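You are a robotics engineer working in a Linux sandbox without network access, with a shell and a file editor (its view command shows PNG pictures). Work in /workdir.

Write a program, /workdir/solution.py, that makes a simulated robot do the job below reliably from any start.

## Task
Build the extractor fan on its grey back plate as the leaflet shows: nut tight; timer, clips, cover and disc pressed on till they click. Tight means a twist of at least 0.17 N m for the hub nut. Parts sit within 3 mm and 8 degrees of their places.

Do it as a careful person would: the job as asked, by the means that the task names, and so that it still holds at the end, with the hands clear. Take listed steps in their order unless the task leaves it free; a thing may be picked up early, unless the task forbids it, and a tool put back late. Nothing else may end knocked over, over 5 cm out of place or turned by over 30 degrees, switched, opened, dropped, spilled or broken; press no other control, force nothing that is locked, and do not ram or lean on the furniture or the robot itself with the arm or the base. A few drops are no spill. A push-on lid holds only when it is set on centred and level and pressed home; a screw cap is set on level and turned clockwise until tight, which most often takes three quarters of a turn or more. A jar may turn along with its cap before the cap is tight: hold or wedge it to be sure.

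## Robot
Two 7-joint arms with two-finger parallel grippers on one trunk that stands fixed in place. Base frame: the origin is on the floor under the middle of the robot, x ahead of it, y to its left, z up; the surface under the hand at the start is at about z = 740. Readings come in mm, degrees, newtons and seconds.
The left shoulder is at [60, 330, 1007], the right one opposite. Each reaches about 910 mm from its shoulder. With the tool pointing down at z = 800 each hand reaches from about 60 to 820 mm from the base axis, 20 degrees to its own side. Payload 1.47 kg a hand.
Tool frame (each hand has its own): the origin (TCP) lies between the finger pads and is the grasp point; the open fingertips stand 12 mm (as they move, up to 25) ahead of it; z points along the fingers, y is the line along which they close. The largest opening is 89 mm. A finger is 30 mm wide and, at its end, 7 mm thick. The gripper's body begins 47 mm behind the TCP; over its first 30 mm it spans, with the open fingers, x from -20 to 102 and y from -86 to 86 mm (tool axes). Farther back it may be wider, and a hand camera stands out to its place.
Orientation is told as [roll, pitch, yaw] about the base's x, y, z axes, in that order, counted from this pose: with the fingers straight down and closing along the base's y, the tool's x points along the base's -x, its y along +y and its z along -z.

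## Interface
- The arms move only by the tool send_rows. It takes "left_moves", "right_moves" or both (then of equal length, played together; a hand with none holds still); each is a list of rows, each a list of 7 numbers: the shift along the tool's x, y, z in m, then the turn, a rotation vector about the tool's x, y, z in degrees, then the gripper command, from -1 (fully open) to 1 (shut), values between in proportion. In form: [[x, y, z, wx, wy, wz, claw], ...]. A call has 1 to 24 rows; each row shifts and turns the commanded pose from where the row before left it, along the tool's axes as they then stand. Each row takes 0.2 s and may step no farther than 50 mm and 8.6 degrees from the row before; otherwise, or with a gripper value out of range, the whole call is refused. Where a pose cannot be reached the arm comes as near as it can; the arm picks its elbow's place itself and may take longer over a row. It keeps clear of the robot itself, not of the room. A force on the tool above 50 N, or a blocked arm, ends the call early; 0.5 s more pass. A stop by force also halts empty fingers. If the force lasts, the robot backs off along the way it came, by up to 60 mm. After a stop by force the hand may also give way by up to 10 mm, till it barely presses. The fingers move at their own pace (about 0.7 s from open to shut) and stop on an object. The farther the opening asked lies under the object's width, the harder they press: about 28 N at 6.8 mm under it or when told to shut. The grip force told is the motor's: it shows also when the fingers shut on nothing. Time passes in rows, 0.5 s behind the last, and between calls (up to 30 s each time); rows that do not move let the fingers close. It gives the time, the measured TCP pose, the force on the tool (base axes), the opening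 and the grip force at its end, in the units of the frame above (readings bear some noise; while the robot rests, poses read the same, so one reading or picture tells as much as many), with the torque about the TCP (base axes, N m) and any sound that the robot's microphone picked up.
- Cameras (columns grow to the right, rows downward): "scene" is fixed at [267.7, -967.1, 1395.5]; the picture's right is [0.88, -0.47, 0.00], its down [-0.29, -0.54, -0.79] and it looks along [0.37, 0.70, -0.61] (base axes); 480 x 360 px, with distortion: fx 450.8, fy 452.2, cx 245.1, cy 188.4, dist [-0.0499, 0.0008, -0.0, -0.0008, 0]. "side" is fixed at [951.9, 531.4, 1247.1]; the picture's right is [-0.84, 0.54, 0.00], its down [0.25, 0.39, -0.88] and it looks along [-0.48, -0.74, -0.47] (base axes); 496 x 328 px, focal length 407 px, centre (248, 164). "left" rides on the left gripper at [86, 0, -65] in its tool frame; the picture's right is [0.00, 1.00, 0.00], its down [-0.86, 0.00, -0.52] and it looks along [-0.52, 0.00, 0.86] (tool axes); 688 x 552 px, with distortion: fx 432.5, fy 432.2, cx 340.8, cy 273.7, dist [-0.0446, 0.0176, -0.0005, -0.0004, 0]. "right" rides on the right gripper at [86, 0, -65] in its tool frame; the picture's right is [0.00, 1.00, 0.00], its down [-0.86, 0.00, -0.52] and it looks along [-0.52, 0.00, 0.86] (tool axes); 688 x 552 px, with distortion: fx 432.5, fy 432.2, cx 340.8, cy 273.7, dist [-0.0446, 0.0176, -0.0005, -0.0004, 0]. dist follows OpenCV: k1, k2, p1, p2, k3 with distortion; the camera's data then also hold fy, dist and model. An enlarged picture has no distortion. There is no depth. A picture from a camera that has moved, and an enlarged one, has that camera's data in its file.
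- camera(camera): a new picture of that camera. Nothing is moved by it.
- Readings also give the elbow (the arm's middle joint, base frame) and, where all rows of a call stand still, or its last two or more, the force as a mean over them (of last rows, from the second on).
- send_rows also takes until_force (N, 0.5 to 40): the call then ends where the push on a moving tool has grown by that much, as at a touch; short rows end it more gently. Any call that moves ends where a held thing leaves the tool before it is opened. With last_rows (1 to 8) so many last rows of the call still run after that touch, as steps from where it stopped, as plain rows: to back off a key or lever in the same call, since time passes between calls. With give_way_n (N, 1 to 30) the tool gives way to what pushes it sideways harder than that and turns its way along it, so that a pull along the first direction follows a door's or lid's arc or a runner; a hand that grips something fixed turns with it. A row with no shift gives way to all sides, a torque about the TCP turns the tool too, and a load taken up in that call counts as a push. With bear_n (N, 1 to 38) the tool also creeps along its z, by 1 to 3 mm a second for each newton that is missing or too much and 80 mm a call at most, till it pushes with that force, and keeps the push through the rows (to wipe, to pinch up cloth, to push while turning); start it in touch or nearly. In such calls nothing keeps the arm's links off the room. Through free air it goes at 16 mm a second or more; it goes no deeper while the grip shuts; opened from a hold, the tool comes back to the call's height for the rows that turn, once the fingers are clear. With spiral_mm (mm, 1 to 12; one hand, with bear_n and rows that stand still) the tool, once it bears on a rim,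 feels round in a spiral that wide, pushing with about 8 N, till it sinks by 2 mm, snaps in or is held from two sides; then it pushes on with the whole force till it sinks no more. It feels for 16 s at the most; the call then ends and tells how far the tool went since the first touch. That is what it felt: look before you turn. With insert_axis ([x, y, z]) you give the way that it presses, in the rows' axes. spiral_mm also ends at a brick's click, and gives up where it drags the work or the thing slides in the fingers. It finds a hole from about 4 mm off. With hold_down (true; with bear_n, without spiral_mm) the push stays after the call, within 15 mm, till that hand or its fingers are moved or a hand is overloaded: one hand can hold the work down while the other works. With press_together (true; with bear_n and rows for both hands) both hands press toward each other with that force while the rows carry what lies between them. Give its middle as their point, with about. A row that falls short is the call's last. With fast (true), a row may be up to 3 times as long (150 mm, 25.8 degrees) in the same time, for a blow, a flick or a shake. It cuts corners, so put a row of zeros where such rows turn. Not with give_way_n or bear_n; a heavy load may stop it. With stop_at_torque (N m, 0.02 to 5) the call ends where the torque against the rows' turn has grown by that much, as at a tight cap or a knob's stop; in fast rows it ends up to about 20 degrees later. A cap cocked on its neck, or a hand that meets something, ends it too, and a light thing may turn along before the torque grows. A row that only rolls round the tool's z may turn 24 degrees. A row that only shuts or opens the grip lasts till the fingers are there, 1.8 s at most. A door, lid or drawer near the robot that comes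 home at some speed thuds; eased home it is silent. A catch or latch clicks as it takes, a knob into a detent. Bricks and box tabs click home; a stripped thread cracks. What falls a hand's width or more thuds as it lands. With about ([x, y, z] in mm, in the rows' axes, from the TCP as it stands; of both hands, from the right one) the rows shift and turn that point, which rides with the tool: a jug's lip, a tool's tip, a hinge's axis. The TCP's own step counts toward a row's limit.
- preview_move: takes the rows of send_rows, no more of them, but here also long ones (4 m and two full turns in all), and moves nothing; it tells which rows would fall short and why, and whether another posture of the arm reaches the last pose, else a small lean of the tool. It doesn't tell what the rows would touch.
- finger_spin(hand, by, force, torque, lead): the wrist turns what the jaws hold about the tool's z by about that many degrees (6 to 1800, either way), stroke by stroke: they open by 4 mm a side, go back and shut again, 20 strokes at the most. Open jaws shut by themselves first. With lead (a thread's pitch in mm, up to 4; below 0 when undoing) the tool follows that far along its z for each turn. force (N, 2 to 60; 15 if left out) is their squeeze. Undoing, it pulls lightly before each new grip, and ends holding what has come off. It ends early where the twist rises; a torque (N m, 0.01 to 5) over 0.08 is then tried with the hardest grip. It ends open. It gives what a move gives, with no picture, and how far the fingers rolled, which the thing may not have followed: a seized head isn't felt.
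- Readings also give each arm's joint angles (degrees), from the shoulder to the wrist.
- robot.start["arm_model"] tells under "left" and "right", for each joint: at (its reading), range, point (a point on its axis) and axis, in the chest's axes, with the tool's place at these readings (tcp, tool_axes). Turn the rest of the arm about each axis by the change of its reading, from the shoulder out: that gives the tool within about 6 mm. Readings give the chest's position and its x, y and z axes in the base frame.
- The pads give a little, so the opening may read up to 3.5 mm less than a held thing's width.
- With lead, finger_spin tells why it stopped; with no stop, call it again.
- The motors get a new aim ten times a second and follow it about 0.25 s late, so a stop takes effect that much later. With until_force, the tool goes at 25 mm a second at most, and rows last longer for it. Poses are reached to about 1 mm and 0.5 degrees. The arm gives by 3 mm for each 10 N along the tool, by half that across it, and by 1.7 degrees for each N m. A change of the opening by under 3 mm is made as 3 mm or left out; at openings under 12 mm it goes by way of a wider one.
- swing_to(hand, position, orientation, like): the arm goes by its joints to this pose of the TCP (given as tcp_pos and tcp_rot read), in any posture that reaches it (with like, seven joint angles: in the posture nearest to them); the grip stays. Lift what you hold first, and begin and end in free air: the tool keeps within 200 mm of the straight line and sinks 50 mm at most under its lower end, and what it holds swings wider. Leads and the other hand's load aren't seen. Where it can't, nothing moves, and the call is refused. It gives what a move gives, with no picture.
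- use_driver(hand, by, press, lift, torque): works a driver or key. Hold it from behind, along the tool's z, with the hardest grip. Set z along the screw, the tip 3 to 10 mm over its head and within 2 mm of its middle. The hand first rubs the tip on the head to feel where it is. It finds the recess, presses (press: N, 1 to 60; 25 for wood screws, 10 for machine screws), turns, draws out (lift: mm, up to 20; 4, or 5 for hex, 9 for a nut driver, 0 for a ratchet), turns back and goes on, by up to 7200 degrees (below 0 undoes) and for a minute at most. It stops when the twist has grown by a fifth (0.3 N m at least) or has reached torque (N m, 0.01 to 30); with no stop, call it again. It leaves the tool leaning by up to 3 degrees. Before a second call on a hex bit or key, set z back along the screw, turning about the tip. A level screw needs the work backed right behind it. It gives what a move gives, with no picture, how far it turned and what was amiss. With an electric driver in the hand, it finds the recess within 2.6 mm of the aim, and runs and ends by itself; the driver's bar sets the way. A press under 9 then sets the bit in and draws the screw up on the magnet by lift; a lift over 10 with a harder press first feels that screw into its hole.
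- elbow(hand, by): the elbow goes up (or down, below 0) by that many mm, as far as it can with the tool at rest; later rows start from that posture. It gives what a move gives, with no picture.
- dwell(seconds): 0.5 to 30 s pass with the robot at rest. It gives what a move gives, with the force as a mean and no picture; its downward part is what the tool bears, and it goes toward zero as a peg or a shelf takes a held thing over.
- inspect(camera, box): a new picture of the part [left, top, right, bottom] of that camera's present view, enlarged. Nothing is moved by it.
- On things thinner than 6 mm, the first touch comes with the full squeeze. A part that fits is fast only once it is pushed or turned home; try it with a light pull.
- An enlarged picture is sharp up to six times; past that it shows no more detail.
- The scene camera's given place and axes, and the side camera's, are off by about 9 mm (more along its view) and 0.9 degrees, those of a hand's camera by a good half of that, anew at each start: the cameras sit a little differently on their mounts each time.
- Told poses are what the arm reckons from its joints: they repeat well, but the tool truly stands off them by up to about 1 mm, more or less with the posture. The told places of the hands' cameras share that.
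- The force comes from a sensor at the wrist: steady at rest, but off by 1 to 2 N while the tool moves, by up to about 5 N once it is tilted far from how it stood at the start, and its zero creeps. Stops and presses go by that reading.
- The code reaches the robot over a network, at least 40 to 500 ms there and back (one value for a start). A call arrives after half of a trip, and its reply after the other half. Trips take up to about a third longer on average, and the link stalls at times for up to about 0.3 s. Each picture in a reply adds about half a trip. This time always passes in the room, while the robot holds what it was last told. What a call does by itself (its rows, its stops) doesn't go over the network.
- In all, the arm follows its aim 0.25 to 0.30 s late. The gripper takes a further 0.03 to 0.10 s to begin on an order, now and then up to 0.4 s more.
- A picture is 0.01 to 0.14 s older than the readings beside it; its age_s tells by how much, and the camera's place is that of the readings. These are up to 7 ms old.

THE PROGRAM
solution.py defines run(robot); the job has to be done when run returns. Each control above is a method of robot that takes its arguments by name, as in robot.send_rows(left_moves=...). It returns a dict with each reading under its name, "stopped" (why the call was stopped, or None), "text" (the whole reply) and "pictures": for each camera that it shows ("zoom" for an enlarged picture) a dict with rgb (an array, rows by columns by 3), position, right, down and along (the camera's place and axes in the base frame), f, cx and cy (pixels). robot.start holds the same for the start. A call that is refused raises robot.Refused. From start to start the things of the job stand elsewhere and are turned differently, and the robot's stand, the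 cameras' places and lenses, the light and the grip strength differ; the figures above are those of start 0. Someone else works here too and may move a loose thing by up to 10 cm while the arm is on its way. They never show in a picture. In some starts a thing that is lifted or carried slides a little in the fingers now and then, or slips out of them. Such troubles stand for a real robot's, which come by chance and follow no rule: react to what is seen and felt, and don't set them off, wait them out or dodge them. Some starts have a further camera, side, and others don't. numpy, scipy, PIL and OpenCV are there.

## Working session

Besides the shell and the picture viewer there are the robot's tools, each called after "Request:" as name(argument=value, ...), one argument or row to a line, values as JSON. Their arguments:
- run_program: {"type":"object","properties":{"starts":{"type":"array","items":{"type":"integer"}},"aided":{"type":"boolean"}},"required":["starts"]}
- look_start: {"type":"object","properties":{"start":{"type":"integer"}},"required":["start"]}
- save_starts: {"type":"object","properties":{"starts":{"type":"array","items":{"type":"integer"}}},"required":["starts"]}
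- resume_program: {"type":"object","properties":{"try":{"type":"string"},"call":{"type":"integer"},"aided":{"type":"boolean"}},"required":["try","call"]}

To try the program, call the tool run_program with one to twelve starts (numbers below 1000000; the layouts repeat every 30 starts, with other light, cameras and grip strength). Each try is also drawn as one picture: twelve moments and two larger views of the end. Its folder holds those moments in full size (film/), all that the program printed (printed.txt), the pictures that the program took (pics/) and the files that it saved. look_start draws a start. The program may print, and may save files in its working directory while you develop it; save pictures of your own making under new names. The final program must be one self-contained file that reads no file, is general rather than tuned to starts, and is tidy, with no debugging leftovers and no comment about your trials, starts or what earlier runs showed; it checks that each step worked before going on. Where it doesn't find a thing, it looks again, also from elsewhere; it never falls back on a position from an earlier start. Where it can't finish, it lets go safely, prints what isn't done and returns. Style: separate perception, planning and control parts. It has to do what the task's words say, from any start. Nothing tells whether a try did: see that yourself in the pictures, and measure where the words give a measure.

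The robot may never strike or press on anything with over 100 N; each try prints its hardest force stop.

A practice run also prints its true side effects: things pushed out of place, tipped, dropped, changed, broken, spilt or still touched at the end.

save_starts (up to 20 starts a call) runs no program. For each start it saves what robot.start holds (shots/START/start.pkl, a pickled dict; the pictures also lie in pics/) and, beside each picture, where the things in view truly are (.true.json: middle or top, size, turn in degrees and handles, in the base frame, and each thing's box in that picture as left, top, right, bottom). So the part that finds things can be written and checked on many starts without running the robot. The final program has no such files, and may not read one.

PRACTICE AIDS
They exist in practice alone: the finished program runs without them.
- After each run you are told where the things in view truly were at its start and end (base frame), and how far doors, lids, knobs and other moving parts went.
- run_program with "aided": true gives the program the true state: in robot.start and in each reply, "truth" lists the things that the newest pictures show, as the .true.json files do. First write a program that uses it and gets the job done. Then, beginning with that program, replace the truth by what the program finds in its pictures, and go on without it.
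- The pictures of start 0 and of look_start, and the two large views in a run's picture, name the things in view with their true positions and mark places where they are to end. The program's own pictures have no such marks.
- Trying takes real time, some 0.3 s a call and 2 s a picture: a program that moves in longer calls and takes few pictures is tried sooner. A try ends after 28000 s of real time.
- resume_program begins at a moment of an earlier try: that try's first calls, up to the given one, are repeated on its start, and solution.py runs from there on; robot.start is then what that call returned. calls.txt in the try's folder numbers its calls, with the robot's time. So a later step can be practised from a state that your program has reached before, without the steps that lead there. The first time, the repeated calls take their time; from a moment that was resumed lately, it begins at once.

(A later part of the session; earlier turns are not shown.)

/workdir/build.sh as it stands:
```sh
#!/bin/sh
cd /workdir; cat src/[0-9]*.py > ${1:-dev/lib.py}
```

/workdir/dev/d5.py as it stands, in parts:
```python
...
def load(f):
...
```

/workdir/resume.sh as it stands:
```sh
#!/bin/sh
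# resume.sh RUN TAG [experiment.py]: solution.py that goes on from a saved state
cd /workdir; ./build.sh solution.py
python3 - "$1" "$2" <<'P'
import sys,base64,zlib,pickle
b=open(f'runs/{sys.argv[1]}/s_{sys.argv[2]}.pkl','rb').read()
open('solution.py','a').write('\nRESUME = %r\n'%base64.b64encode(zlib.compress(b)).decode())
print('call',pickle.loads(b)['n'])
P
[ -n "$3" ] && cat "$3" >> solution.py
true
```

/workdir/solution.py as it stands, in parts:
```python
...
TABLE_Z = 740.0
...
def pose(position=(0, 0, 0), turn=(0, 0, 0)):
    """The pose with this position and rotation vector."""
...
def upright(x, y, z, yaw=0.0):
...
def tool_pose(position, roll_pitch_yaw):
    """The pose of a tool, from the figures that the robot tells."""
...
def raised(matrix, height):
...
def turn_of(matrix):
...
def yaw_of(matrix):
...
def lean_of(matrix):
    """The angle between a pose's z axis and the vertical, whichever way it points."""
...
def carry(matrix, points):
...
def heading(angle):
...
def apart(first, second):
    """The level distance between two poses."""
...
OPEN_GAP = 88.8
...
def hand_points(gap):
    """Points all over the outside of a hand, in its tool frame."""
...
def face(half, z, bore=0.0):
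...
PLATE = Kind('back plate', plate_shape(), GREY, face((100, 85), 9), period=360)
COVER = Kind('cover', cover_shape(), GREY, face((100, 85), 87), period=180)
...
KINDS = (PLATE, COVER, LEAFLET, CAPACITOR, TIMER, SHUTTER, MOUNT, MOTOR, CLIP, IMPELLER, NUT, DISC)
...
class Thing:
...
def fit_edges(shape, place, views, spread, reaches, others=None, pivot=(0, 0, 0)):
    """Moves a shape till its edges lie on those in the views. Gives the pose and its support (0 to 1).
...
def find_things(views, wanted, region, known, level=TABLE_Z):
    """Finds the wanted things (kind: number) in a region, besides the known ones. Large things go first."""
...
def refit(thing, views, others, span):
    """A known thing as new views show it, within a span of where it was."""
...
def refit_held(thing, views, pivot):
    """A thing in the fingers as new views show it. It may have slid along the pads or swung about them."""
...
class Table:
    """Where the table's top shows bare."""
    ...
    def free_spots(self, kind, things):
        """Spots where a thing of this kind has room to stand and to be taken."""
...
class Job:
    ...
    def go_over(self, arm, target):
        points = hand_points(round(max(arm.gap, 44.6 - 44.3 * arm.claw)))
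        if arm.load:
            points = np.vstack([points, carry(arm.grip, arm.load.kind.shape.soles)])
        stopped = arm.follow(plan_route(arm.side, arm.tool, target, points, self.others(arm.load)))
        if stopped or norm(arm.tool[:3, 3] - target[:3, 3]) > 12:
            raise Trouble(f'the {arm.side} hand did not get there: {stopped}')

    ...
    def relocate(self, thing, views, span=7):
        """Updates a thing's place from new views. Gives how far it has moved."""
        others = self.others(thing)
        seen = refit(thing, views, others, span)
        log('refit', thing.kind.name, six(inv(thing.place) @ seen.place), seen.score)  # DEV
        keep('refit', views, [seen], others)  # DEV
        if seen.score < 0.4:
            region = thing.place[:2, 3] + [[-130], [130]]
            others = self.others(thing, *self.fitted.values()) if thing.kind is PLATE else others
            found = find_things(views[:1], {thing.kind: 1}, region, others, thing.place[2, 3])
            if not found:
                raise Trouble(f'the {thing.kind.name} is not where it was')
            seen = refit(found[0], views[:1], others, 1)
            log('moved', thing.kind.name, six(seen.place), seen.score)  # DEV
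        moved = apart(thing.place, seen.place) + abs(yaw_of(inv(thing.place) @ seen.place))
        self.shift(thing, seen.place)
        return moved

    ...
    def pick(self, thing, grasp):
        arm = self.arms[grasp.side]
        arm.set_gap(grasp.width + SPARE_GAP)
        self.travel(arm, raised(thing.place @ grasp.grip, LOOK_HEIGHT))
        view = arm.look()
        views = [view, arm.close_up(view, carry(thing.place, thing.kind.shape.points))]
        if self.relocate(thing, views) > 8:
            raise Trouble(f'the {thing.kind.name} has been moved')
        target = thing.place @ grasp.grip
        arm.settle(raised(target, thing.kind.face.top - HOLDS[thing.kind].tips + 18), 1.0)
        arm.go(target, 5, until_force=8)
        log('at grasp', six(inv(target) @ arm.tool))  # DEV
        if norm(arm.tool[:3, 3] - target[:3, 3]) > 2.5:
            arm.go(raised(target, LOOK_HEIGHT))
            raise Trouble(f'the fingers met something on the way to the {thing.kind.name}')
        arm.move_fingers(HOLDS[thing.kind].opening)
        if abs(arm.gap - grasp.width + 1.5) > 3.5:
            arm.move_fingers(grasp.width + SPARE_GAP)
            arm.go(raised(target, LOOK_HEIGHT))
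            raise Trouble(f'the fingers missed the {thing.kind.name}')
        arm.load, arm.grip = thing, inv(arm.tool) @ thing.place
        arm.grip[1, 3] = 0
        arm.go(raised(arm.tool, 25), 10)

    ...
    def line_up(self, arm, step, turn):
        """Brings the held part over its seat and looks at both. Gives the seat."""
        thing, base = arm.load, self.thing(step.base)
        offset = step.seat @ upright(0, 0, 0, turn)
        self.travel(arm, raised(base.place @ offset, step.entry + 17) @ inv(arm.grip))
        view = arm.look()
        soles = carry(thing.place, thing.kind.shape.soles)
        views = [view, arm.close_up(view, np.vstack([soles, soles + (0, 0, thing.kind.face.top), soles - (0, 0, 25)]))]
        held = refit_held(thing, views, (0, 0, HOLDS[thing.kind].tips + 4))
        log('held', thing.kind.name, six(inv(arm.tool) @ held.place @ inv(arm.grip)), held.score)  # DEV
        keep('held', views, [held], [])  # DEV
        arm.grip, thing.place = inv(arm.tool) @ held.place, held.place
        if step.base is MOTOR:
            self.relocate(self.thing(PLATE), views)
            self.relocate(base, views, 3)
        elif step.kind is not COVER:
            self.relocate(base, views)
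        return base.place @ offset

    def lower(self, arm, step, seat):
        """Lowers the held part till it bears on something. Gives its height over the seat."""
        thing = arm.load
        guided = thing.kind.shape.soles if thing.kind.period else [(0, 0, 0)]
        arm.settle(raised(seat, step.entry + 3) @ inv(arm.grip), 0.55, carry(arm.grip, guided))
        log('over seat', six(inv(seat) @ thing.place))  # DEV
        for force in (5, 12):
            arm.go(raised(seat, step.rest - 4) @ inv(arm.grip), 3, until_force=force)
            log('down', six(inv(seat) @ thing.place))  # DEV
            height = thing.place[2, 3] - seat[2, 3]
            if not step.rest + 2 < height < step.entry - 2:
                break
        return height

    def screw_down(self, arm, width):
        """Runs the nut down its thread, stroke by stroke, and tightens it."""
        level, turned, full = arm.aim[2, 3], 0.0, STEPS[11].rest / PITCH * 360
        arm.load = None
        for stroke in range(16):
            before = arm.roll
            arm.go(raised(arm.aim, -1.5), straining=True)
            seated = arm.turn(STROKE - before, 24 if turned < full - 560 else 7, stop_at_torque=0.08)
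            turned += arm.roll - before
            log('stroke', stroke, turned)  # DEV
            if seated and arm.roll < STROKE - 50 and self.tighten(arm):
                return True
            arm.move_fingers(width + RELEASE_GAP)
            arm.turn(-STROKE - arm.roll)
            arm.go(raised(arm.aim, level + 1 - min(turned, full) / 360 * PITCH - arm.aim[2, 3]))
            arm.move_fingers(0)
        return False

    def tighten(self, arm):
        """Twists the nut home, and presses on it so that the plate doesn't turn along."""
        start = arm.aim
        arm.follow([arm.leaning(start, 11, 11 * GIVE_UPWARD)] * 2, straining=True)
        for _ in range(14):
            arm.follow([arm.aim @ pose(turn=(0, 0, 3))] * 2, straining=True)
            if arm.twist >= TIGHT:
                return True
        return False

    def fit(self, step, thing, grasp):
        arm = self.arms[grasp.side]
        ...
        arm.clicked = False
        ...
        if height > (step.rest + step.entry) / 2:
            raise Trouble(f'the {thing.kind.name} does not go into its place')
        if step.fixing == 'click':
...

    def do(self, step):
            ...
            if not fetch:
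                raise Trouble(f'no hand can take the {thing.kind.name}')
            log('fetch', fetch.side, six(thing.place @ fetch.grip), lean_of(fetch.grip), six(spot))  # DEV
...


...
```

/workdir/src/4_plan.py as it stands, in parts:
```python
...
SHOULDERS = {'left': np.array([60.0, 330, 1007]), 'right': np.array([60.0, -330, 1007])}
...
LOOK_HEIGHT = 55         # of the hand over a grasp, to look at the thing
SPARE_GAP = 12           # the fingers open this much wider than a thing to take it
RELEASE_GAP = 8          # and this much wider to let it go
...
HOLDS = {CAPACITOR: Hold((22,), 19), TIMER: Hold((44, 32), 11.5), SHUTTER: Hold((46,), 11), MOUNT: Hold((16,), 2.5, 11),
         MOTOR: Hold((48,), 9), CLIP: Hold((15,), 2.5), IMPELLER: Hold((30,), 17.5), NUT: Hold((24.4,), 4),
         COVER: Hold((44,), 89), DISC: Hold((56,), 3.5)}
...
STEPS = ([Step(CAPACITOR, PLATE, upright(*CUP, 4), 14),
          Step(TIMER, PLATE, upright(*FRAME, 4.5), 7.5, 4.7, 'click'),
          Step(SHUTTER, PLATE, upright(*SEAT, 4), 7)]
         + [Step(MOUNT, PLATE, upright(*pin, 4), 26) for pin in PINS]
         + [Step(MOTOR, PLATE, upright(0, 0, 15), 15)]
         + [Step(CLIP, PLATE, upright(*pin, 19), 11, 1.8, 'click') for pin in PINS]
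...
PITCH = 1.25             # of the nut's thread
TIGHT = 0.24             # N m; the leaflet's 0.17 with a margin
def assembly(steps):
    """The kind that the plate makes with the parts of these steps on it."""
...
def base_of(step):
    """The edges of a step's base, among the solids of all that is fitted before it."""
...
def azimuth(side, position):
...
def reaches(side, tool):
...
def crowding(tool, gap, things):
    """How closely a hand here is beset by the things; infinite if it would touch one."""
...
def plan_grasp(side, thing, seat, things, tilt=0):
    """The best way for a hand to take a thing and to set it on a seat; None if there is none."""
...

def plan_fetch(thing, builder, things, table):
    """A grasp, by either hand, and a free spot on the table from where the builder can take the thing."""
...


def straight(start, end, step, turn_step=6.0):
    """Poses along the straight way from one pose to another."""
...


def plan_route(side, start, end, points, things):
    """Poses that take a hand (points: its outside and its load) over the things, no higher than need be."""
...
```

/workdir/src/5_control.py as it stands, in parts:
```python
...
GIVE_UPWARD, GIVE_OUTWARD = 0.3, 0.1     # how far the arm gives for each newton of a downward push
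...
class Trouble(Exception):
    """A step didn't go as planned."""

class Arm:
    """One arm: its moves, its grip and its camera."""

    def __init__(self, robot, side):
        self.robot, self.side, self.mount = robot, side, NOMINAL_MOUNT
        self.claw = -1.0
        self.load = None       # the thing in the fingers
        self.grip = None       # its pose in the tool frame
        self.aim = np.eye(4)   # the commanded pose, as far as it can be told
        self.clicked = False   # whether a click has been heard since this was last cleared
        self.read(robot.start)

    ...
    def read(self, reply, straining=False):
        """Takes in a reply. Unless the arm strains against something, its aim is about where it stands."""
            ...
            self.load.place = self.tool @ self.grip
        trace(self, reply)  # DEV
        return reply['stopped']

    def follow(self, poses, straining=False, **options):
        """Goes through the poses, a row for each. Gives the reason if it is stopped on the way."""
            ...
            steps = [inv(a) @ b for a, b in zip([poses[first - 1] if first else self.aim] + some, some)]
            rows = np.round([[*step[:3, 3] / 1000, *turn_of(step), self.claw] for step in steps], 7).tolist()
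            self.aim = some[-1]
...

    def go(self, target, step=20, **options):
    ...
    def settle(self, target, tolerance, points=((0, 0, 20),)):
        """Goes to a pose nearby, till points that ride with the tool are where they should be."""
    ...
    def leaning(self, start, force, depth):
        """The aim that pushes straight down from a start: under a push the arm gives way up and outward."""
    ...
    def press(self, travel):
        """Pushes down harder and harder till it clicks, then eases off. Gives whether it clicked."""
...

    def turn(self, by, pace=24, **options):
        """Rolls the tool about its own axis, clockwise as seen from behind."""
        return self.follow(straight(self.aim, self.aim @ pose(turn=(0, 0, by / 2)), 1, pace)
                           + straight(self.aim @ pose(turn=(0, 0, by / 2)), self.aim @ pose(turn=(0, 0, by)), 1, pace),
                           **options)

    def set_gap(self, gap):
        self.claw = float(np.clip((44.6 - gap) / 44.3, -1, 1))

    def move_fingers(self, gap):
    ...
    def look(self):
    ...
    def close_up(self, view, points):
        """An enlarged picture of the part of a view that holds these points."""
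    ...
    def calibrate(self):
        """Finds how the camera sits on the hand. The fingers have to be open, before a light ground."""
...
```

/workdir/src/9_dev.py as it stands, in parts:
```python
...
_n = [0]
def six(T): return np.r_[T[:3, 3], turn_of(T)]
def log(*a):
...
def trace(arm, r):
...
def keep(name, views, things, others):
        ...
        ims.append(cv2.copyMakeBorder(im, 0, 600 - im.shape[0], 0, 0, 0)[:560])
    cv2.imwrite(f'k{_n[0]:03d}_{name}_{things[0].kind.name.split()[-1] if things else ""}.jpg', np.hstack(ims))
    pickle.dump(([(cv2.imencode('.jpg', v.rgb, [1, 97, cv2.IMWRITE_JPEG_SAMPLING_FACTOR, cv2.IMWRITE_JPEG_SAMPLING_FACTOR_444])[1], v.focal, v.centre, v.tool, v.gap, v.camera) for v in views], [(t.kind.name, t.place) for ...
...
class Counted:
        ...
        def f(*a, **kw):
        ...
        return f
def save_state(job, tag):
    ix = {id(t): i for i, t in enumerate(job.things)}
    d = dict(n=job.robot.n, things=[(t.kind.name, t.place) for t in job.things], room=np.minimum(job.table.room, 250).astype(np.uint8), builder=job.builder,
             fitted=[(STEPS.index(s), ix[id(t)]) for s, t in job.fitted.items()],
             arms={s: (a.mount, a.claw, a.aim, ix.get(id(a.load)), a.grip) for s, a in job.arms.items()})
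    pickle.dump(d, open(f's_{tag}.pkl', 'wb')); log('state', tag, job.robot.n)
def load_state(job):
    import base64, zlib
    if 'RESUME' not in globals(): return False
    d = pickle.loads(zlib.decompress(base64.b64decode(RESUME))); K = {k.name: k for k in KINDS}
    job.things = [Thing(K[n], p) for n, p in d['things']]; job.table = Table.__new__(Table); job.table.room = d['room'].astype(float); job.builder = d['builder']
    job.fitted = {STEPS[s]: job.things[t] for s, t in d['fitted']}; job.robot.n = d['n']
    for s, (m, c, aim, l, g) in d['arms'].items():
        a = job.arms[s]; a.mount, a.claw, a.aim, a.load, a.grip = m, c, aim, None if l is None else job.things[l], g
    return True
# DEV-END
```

View /workdir/pics/m.png

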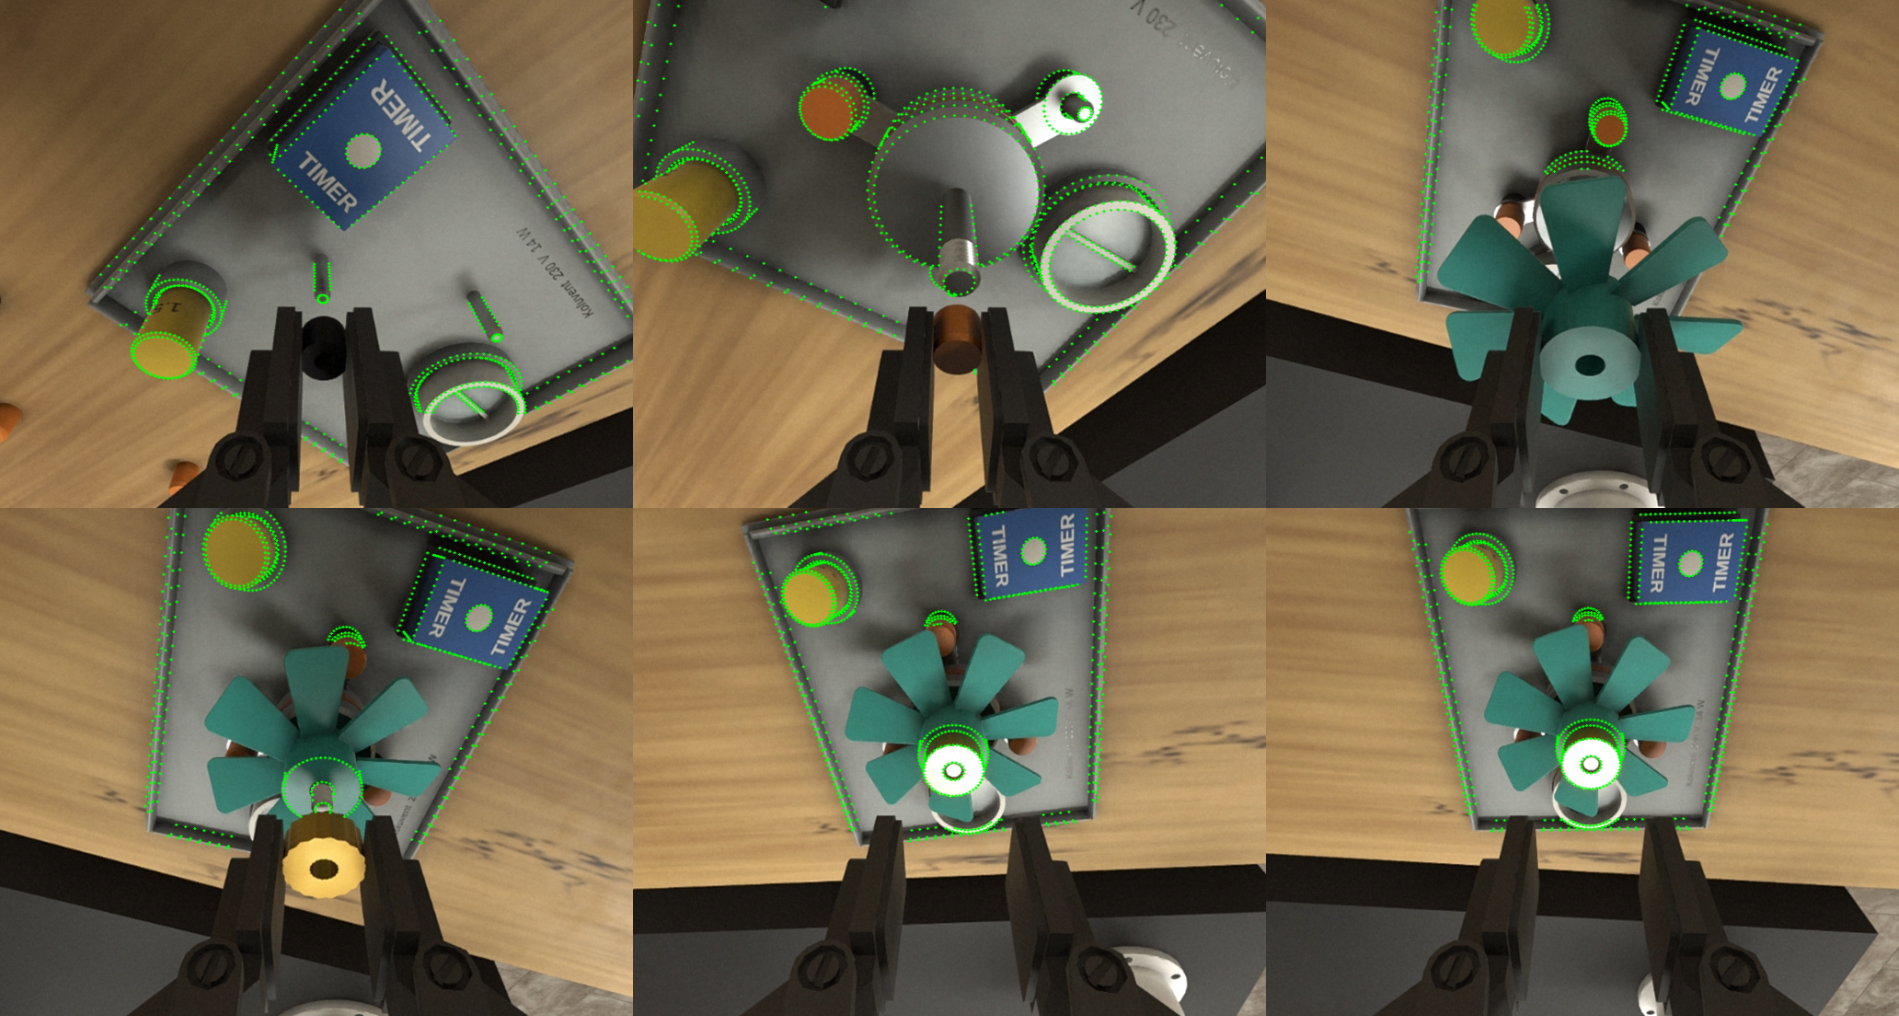

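```bash
cd /workdir; cat > src/6_job.py <<'E'
# ======================================================================================
# The job
# ======================================================================================

SURVEY_SPOTS = {'left': ((580, 0), (290, 0), (290, 300), (580, 300)),
                'right': ((580, -230), (290, -230), (290, -540), (580, -540))}
REST_SPOTS = {'left': (300, 400, 1060), 'right': (300, -440, 1060)}
STROKE = 120             # the wrist turns the nut this far to either side of the middle of its range
ATTEMPTS = 6


class Job:
    def __init__(self, robot):
        self.arms = {side: Arm(robot, side) for side in SHOULDERS}
        self.things = []       # all that stands on the table or is in a hand
        self.work = None       # the plate, with what has been fitted on it
        self.done = []
        self.table = self.builder = None

    def others(self, *things):
        return [other for other in self.things if other not in things]

    # ---- moving about ----

    def travel(self, arm, target):
        for other in self.arms.values():
            if other is not arm:
                self.rest(other)
        self.go_over(arm, target)

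    def go_over(self, arm, target):
        points = hand_points(round(max(arm.gap, arm.opening)))
        if arm.load:
            points = np.vstack([points, carry(arm.grip, arm.load.kind.shape.soles)])
        stopped = arm.follow(plan_route(arm.side, arm.tool, target, points, self.others(arm.load)))
        if stopped or norm(arm.tool[:3, 3] - target[:3, 3]) > 12:
            raise Trouble(f'the {arm.side} hand did not get there: {stopped}')

    def rest(self, arm):
        target = tool_pose(REST_SPOTS[arm.side], (0, 0, 180))
        if norm(arm.tool[:3, 3] - target[:3, 3]) > 30:
            self.go_over(arm, target)

    # ---- looking ----

    def survey(self):
        views = []
        self.arms['right'].swing(REST_SPOTS['right'], 0, 180)
        for side, arm in self.arms.items():
            arm.swing((*SURVEY_SPOTS[side][0], 1085), 31, 180)
            calibrated = False
            for spot in SURVEY_SPOTS[side]:
                self.travel(arm, tool_pose((*spot, 1085), (0, 31, 180)))
                calibrated = calibrated or arm.calibrate()
                views.append(arm.look())
        self.table = Table(views)
        self.things = find_things(views, {kind: kind.count for kind in KINDS}, Table.REGION, [])
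        for t in self.things: log('found', t.kind.name, six(t.place), t.score)  # DEV
        keep('survey', views, self.things, [])  # DEV
        self.work = next(thing for thing in self.things if thing.kind is PLATE)
        self.builder = self.arms[min(SHOULDERS, key=lambda side: norm(self.work.place[:3, 3] - SHOULDERS[side]))]

    def look_down(self, spot, height=1085):
        """A view from straight above a spot, by the hand on its side."""
        arm = self.arms['left' if spot[1] > -60 and spot[1] > self.work.place[1, 3] + 150 else self.builder.side]
        offset = np.array(spot) - SHOULDERS[arm.side][:2]
        bearing = azimuth(arm.side, np.array(spot))
        position = SHOULDERS[arm.side][:2] + np.clip(norm(offset) - 40, 260, 560) * heading(bearing)
        arm.set_gap(OPEN_GAP)
        self.travel(arm, tool_pose((*position, height), (0, 31, bearing + 180)))
        return arm.look()

    def search(self, kind, spot):
        """Looks for a thing that has gone from a spot: first from above it, then from all round."""
        views = []
        for offset in ((0, 0), (0, 150), (0, -150), (-150, 0), (150, 0)):
            views.append(self.look_down(spot + offset, 1010))
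            region = spot + np.array([[-1], [1]]) * (160 if len(views) == 1 else 300)
            found = find_things(views, {kind: 1}, region, self.things)
            keep('search', views[-1:], found, self.things)  # DEV
            if found:
                self.things += found
                return found[0]
        raise Trouble(f'the {kind.name} is nowhere to be seen')

    def relocate(self, thing, views):
        """Updates a thing's place from new views. Gives how far it has moved."""
        others = self.others(thing)
        seen = refit(thing, views, others, 7)
        log('refit', thing.kind.name, six(inv(thing.place) @ seen.place), seen.score)  # DEV
        keep('refit', views, [seen], others)  # DEV
        if seen.score < 0.4:
            found = find_things(views[:1], {thing.kind: 1}, thing.place[:2, 3] + [[-130], [130]], others)
            if not found:
                raise Missing(thing)
            seen = refit(found[0], views[:1], others, 1)
            log('moved', thing.kind.name, six(seen.place), seen.score)  # DEV
        moved = apart(thing.place, seen.place) + abs(yaw_of(inv(thing.place) @ seen.place))
        thing.place = seen.place
        return moved

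    # ---- taking and leaving ----

    def pick(self, thing, grasp):
        arm = self.arms[grasp.side]
        arm.set_gap(grasp.width + SPARE_GAP)
        self.travel(arm, raised(thing.place @ grasp.grip, LOOK_HEIGHT))
        view = arm.look()
        views = [view, arm.close_up(view, carry(thing.place, thing.kind.shape.points))]
        if self.relocate(thing, views) > 8:
            raise Trouble(f'the {thing.kind.name} has been moved')
        target = thing.place @ grasp.grip
        arm.settle(raised(target, thing.kind.face.top - HOLDS[thing.kind].tips + 18), 1.0)
        arm.go(target, 5, until_force=8)
        log('at grasp', six(inv(target) @ arm.tool))  # DEV
        if norm(arm.tool[:3, 3] - target[:3, 3]) > 2.5:
            arm.go(raised(target, LOOK_HEIGHT))
            raise Trouble(f'the fingers met something on the way to the {thing.kind.name}')
        arm.move_fingers(HOLDS[thing.kind].opening)
        if not arm.holding or abs(arm.gap - grasp.width + 1.5) > 3.5:
            arm.move_fingers(grasp.width + SPARE_GAP)
            arm.go(raised(target, LOOK_HEIGHT))
            raise Trouble(f'the fingers missed the {thing.kind.name}')
        arm.load, arm.grip, arm.width = thing, inv(arm.tool) @ thing.place, grasp.width
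        arm.grip[1, 3] = 0
        arm.go(raised(arm.tool, 25), 10)

    def release(self, arm):
        arm.load = None
        arm.move_fingers(arm.width + RELEASE_GAP)
        arm.go(raised(arm.tool, LOOK_HEIGHT), 15)

    def put_down(self, arm, place):
        thing = arm.load
        self.travel(arm, raised(place, 20) @ inv(arm.grip))
        arm.go(raised(place, -4) @ inv(arm.grip), 4, until_force=4)
        self.release(arm)
        thing.place = upright(*thing.place[:2, 3], TABLE_Z, yaw_of(thing.place))

    def take(self, step):
        """Picks up a part for a step, by way of a handier spot if need be. Gives the grasp."""
        loose = [thing for thing in self.things if thing.kind is step.kind]
        thing = (min(loose, key=lambda thing: apart(thing.place, self.work.place)) if loose
                 else self.search(step.kind, self.work.place[:2, 3]))
        for _ in range(3):
            grasp = plan_grasp(self.builder.side, thing, self.work.place @ step.seat, self.things)
            if grasp:
                if step.kind is COVER:
                    self.measure_plate(step, grasp)
                log('grasp', thing.kind.name, grasp.cost, six(inv(grasp.grip)), grasp.turn)  # DEV
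                self.pick(thing, grasp)
                return grasp
            fetch, spot = plan_fetch(thing, self.builder.side, self.things, self.table)
            if not fetch:
                break
            log('fetch', fetch.side, six(thing.place @ fetch.grip), lean_of(fetch.grip), six(spot))  # DEV
            self.pick(thing, fetch)
            self.put_down(self.arms[fetch.side], spot @ upright(0, 0, 0, fetch.turn))
        raise Trouble(f'no hand can take the {thing.kind.name}')

    # ---- fitting ----

    def guided(self, step, views):
        """The plate's pose as the step's own base shows it."""
        self.relocate(self.work, views)
        place, support = fit_edges(base_of(step), self.work.place, views, (0.8, 0.8, 0.3, 0, 0, 0.4), (0.9, 0.6, 0.4),
                                   self.others(self.work))
        log('guide', six(inv(self.work.place) @ place), support)  # DEV
        return place if support > 0.35 else self.work.place

    def measure_plate(self, step, grasp):
        """The cover will hide the plate, so the plate is looked at beforehand, from about the same posture."""
        tool = self.work.place @ step.seat @ upright(0, 0, 0, grasp.turn) @ grasp.grip
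        self.builder.set_gap(OPEN_GAP)
        self.travel(self.builder, tool @ pose((30, 0, -55)))
        view = self.builder.look()
        self.work.place = self.guided(step, [view])

    def line_up(self, arm, step, turn):
        """Brings the held part over its seat and looks at both. Gives the seat."""
        thing, offset = arm.load, step.seat @ upright(0, 0, 0, turn)
        self.travel(arm, raised(self.work.place @ offset, step.entry + 17) @ inv(arm.grip))
        view = arm.look()
        soles = carry(thing.place, thing.kind.shape.soles)
        views = [view, arm.close_up(view, np.vstack([soles, soles + (0, 0, thing.kind.face.top), soles - (0, 0, 25)]))]
        held = refit_held(thing, views, (0, 0, HOLDS[thing.kind].tips + 4))
        log('held', thing.kind.name, six(inv(arm.tool) @ held.place @ inv(arm.grip)), held.score)  # DEV
        keep('held', views, [held], [])  # DEV
        if held.score < 0.35:
            raise Trouble(f'the {thing.kind.name} sits askew in the fingers')
        arm.grip, thing.place = inv(arm.tool) @ held.place, held.place
        return (self.work.place if step.kind is COVER else self.guided(step, views)) @ offset

    def lower(self, arm, step, seat):
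        """Lowers the held part till it bears on something. Gives whether it went in."""
        thing = arm.load
        guided = thing.kind.shape.soles if thing.kind.period else [(0, 0, 0)]
        arm.settle(raised(seat, step.entry + 3) @ inv(arm.grip), 0.55, carry(arm.grip, guided))
        log('over seat', six(inv(seat) @ thing.place))  # DEV
        for force in (5, 12):
            arm.go(raised(seat, step.rest - 4) @ inv(arm.grip), 3, until_force=force)
            log('down', six(inv(seat) @ thing.place))  # DEV
            height = thing.place[2, 3] - seat[2, 3]
            if not step.rest + 2 < height < step.entry - 1.5:
                break
        return height < step.rest + 2

    def screw_down(self, arm, step):
        """Runs the nut down its thread, stroke by stroke, and tightens it."""
        level, turned, full = arm.aim[2, 3], 0.0, step.rest / PITCH * 360
        arm.load = None
        for stroke in range(16):
            before = arm.roll
            arm.go(raised(arm.aim, -1.5), straining=True)
            seated = arm.turn(STROKE - before, 24 if turned < full - 560 else 7, stop_at_torque=0.08)
            turned += arm.roll - before
            log('stroke', stroke, turned)  # DEV
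            if seated and arm.roll < STROKE - 50 and self.tighten(arm):
                return True
            arm.move_fingers(arm.width + RELEASE_GAP)
            arm.turn(-STROKE - arm.roll)
            arm.go(raised(arm.aim, level + 1 - min(turned, full) / 360 * PITCH - arm.aim[2, 3]))
            arm.move_fingers(0)
        return False

    def tighten(self, arm):
        """Twists the nut home, and presses on it so that the plate doesn't turn along."""
        arm.follow([arm.leaning(arm.aim, 11, 11 * GIVE_UPWARD)] * 2, straining=True)
        return bool(arm.turn(45, 3, straining=True, stop_at_torque=TIGHT))

    def fit(self, step, grasp):
        arm, thing = self.builder, self.builder.load
        for _ in range(3):
            seat = self.line_up(arm, step, grasp.turn)
            save_state(self, 'over' + step.kind.name)  # DEV
            arm.clicked = False
            if self.lower(arm, step, seat):
                break
        else:
            raise Trouble(f'the {thing.kind.name} does not go into its place')
        if step.fixing == 'click' and not arm.press(step.rest):
            raise Trouble(f'the {thing.kind.name} does not click')
        log('fixed', six(inv(seat) @ thing.place))  # DEV
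        if step.fixing == 'screw' and not self.screw_down(arm, step):
            raise Trouble(f'the {thing.kind.name} does not get tight')
        self.release(arm)
        self.things.remove(thing)
        self.done.append(step)
        self.work.kind = assembly(self.done)
        self.relocate(self.work, [arm.look()])

    # ---- the whole ----

    def recover(self, trouble):
        """Gets the hands empty and the things' places known again."""
        for arm in self.arms.values():
            thing = arm.load
            if thing and arm.holding:
                spot = nearest_spot(arm.side, thing, arm.grip, self.things, self.table)
                self.put_down(arm, spot)
            elif thing:
                self.release(arm)
                trouble = Missing(thing)
        if isinstance(trouble, Missing):
            thing = trouble.thing
            self.things.remove(thing)
            try:
                thing.place = self.search(thing.kind, thing.place[:2, 3]).place
                self.things.pop()
            finally:
                self.things.append(thing)

    def build(self):
        if not load_state(self):  # DEV
            self.survey()
        if 'experiment' in globals(): return experiment(self)  # DEV
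        attempts = 0
        while len(self.done) < len(STEPS):
            step = STEPS[len(self.done)]
            log('=====', step.kind.name)  # DEV
            save_state(self, len(self.done))  # DEV
            try:
                self.fit(step, self.take(step))
                attempts = 0
            except Trouble as trouble:
                log('TROUBLE', trouble)  # DEV
                attempts += 1
                if attempts == ATTEMPTS:
                    raise
                self.recover(trouble)


def run(robot):
    robot = Counted(robot)  # DEV
    job = Job(robot)
    try:
        job.build()
    except Trouble as trouble:
        print(f'Stopped: {trouble}.')
    for step in STEPS[len(job.done):]:
        print(f'Not done: the {step.kind.name}.')
    for arm in job.arms.values():
        job.rest(arm)


E
python3 - <<'E'
s=open('src/5_control.py').read()
s=s.replace('''class Arm:''','''class Missing(Trouble):
    """A thing isn't where it was thought to be."""

    def __init__(self, thing):
        super().__init__(f'the {thing.kind.name} is not where it was')
        self.thing = thing


class Arm:''')
s=s.replace("        self.claw = -1.0\n","        self.opening = OPEN_GAP   # that is asked of the fingers\n")
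s=s.replace("        self.grip = None       # its pose in the tool frame\n","        self.grip = None       # its pose in the tool frame\n        self.width = 0.0       # and its width between the pads\n")
s=s.replace("            rows = np.round([[*step[:3, 3] / 1000, *turn_of(step), self.claw] for step in steps], 7).tolist()","            claw = np.clip((44.6 - self.opening) / 44.3, -1, 1)\n            rows = np.round([[*step[:3, 3] / 1000, *turn_of(step), claw] for step in steps], 7).tolist()")
s=s.replace("        self.claw = float(np.clip((44.6 - gap) / 44.3, -1, 1))\n","        self.opening = gap\n")
a=s.index("    def turn(self"); b=s.index("    def set_gap(")
s=s[:a]+'''    def turn(self, by, pace=24, **options):
        """Rolls the tool about its own axis, clockwise as seen from behind, by so much a row."""
        count = int(abs(by) / pace) + 1
        return self.follow([self.aim @ pose(turn=(0, 0, by * (k + 1) / count)) for k in range(count)], **options)

'''+s[b:]
s=s.replace("        trace(self, reply)  # DEV\n","        self.reply = reply  # DEV\n        trace(self, reply)  # DEV\n")
open('src/5_control.py','w').write(s)

s=open('src/4_plan.py').read()
a=s.index("def plan_fetch("); b=s.index("def straight(")
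s=s[:a]+'''def handy_spots(side, thing, things, table):
    """Free spots for a thing that this hand reaches well, the nearest first."""
    spots = table.free_spots(thing.kind, [other for other in things if other is not thing])
    spots = [spot for spot in spots if 300 < norm(spot - SHOULDERS[side][:2]) < 600]
    return sorted(spots, key=lambda spot: norm(spot - thing.place[:2, 3]))


def nearest_spot(side, thing, grip, things, table):
    """Where a hand can put down what it holds, as it holds it."""
    others = [other for other in things if other is not thing]
    for spot, turn in itertools.product(handy_spots(side, thing, things, table), (0, 45, -45, 90, -90)):
        place = upright(*spot, TABLE_Z, yaw_of(thing.place) + turn)
        if reaches(side, place @ inv(grip)) and crowding(place @ inv(grip), 60, others) < 1:
            return place
    return None


def plan_fetch(thing, builder, things, table):
    """A grasp, by either hand, and a free spot on the table from where the builder can take the thing."""
    spots = handy_spots(builder, thing, things, table)
    for tilt, side in itertools.product((0, 12, 22, 32, 42), sorted(SHOULDERS, key=lambda s: s != builder)):
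        for spot in [s for s in spots if 300 < norm(s - SHOULDERS[side][:2]) < 660][:3]:
            swing = azimuth(side, spot) - azimuth(side, thing.place[:2, 3])
            place = upright(*spot, TABLE_Z, yaw_of(thing.place) + swing)
            grasp = plan_grasp(side, thing, place, things, tilt)
            if grasp:
                return grasp, place
    return None, None


'''+s[b:]
open('src/4_plan.py','w').write(s)

s=open('src/9_dev.py').read()
a=s.index("def save_state"); b=s.index("# DEV-END")
s=s[:a]+'''def save_state(job, tag):
    ix = {id(t): i for i, t in enumerate(job.things)}; n = job.builder.robot.n
    d = dict(n=n, things=[(t.kind.name, t.place) for t in job.things], room=np.minimum(job.table.room, 250).astype(np.uint8), builder=job.builder.side, done=len(job.done),
             arms={s: (a.mount, a.opening, a.aim, ix.get(id(a.load)), a.grip, a.width) for s, a in job.arms.items()})
    pickle.dump(d, open(f's_{tag}.pkl' if not isinstance(tag, int) else f's_{tag}_{n}.pkl', 'wb')); log('state', tag, n)
def load_state(job):
    import base64, zlib
    if 'RESUME' not in globals(): return False
    d = pickle.loads(zlib.decompress(base64.b64decode(RESUME))); K = {k.name: k for k in KINDS}
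    job.things = [Thing(K[n], p) for n, p in d['things']]; job.table = Table.__new__(Table); job.table.room = d['room'].astype(float); job.builder = job.arms[d['builder']]
    job.builder.robot.n = d['n']
    for s, (m, c, aim, l, g, *w) in d['arms'].items():
        a = job.arms[s]; a.mount, a.opening, a.aim, a.load, a.grip, a.width = m, c if w else 44.6 - 44.3 * c, aim, None if l is None else job.things[l], g, w[0] if w else 0
    if 'fitted' in d:
        job.things = [t for i, t in enumerate(job.things) if i not in [f[1] for f in d['fitted']]]; d['done'] = len(d['fitted'])
    job.done = STEPS[:d['done']]; job.work = [t for t in job.things if t.kind is PLATE][0]; job.work.kind = assembly(job.done)
    return True
'''+s[b:]
s=s.replace("""    cv2.imwrite(f'k{_n[0]:03d}_{name}_{things[0].kind.name.split()[-1] if things else ""}.jpg', np.hstack(ims))""","""    cv2.imwrite(f'k{_n[0]:03d}_{name}_{things[0].kind.name.split()[-1] if things else ""}.jpg', np.hstack(ims) if len(ims) != 8 else np.vstack([np.hstack(ims[:4]), np.hstack(ims[4:])]))""")
open('src/9_dev.py','w').write(s)
E
cat > dev/e2.py <<'E'
def experiment(job):
    arm = job.builder; step = STEPS[11]
    def truth(tag):
        r = arm.robot.camera(camera=arm.side); T = {t['name']: t for t in r['truth']}
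        log('TRUTH', tag, T['hub nut']['yaw'] - T['fan back plate']['yaw'], T['fan back plate']['yaw'], T['hub nut']['centre'], T['impeller']['yaw'] - T['fan back plate']['yaw'])
    def regrip(z):
        arm.move_fingers(33); arm.turn(-40 - arm.roll); arm.go(raised(arm.aim, z - arm.aim[2, 3])); arm.move_fingers(0)
    def tighten(arm):
        z = arm.tool[2, 3] - 0.7; save_state(job, 'seated'); truth('seated')
        for sign, T in ((1, .15), (1, .2), (1, .25), (1, .32), (1, .4), (-1, .1), (-1, .15), (-1, .2), (-1, .26), (-1, .33), (1, .25), (1, .25)):
            regrip(z)
            arm.follow([arm.leaning(arm.aim, 11, 11 * GIVE_UPWARD)] * 2, straining=True); r0 = arm.roll
            s = arm.turn(sign * 30, 1.5, straining=True, stop_at_torque=T)
            log('TURN', sign * T, arm.roll - r0, bool(s)); truth(sign * T)
        return True
    job.tighten = tighten
    for step in STEPS[11:]:
        log('=====', step.kind.name); save_state(job, len(job.done))
        job.fit(step, job.take(step))
E
./resume.sh 017_start1 11 dev/e2.py; python3 -c "import ast;ast.parse(open('solution.py').read())"
```

```text
call 251
```

Request:
resume_program(
  try="017_start1",
  call=251,
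  aided=true,
)

```text
start 1: the program ran to its end; ended at 695 s after 215 calls; force stops 0; side effects: none; picture: runs/023_start1/film.png
truly, at the start (base frame, mm): fan back plate middle [358.0, -197.0, 755.0], turned 6.0 degrees; motor mount middle [477.0, -59.0, 745.0], turned -155.0 degrees; motor mount middle [239.0, 64.0, 745.0], turned -125.0 degrees; motor mount middle [375.0, -37.0, 745.0], turned -38.0 degrees; fan motor middle [578.0, -166.0, 773.0], turned 80.0 degrees; impeller middle [542.0, 118.0, 753.0], turned -2.0 degrees; draught shutter middle [379.0, 158.0, 750.0], turned 38.0 degrees; capacitor middle [414.0, 82.0, 760.0], turned 177.0 degrees; push clip middle [328.0, -32.0, 747.0], turned -21.0 degrees; push clip middle [455.0, 185.0, 747.0], turned -117.0 degrees; push clip middle [426.0, 5.0, 747.0], turned -177.0 degrees; hub nut middle [271.0, 147.0, 746.0], turned -67.0 degrees; timer module middle [289.0, 232.0, 752.0], turned -19.0 degrees; grille cover middle [568.0, -525.0, 791.0], turned 173.0 degrees; trim disc middle [629.0, -296.0, 749.0], turned 0.0 degrees; leaflet middle [793.0, -39.0, 873.0], turned -96.0 degrees
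truly, at the end (base frame, mm): fan back plate middle [367.0, -189.0, 755.0], turned 5.0 degrees; fan motor middle [361.0, -181.0, 788.0], turned 124.0 degrees; impeller middle [367.0, -190.0, 796.0], turned -29.0 degrees; draught shutter middle [305.0, -194.0, 754.0], turned 5.0 degrees; capacitor middle [431.0, -134.0, 764.0], turned 151.0 degrees; push clip middle [407.0, -186.0, 766.0], turned -62.0 degrees; push clip middle [350.0, -226.0, 766.0], turned -94.0 degrees; push clip middle [344.0, -157.0, 766.0], turned 66.0 degrees; hub nut middle [367.0, -189.0, 816.0], turned -110.0 degrees; timer module middle [440.0, -229.0, 756.0], turned 5.0 degrees; grille cover middle [367.0, -189.0, 795.0], turned -175.0 degrees; trim disc middle [367.0, -189.0, 840.0], turned 50.0 degrees
```

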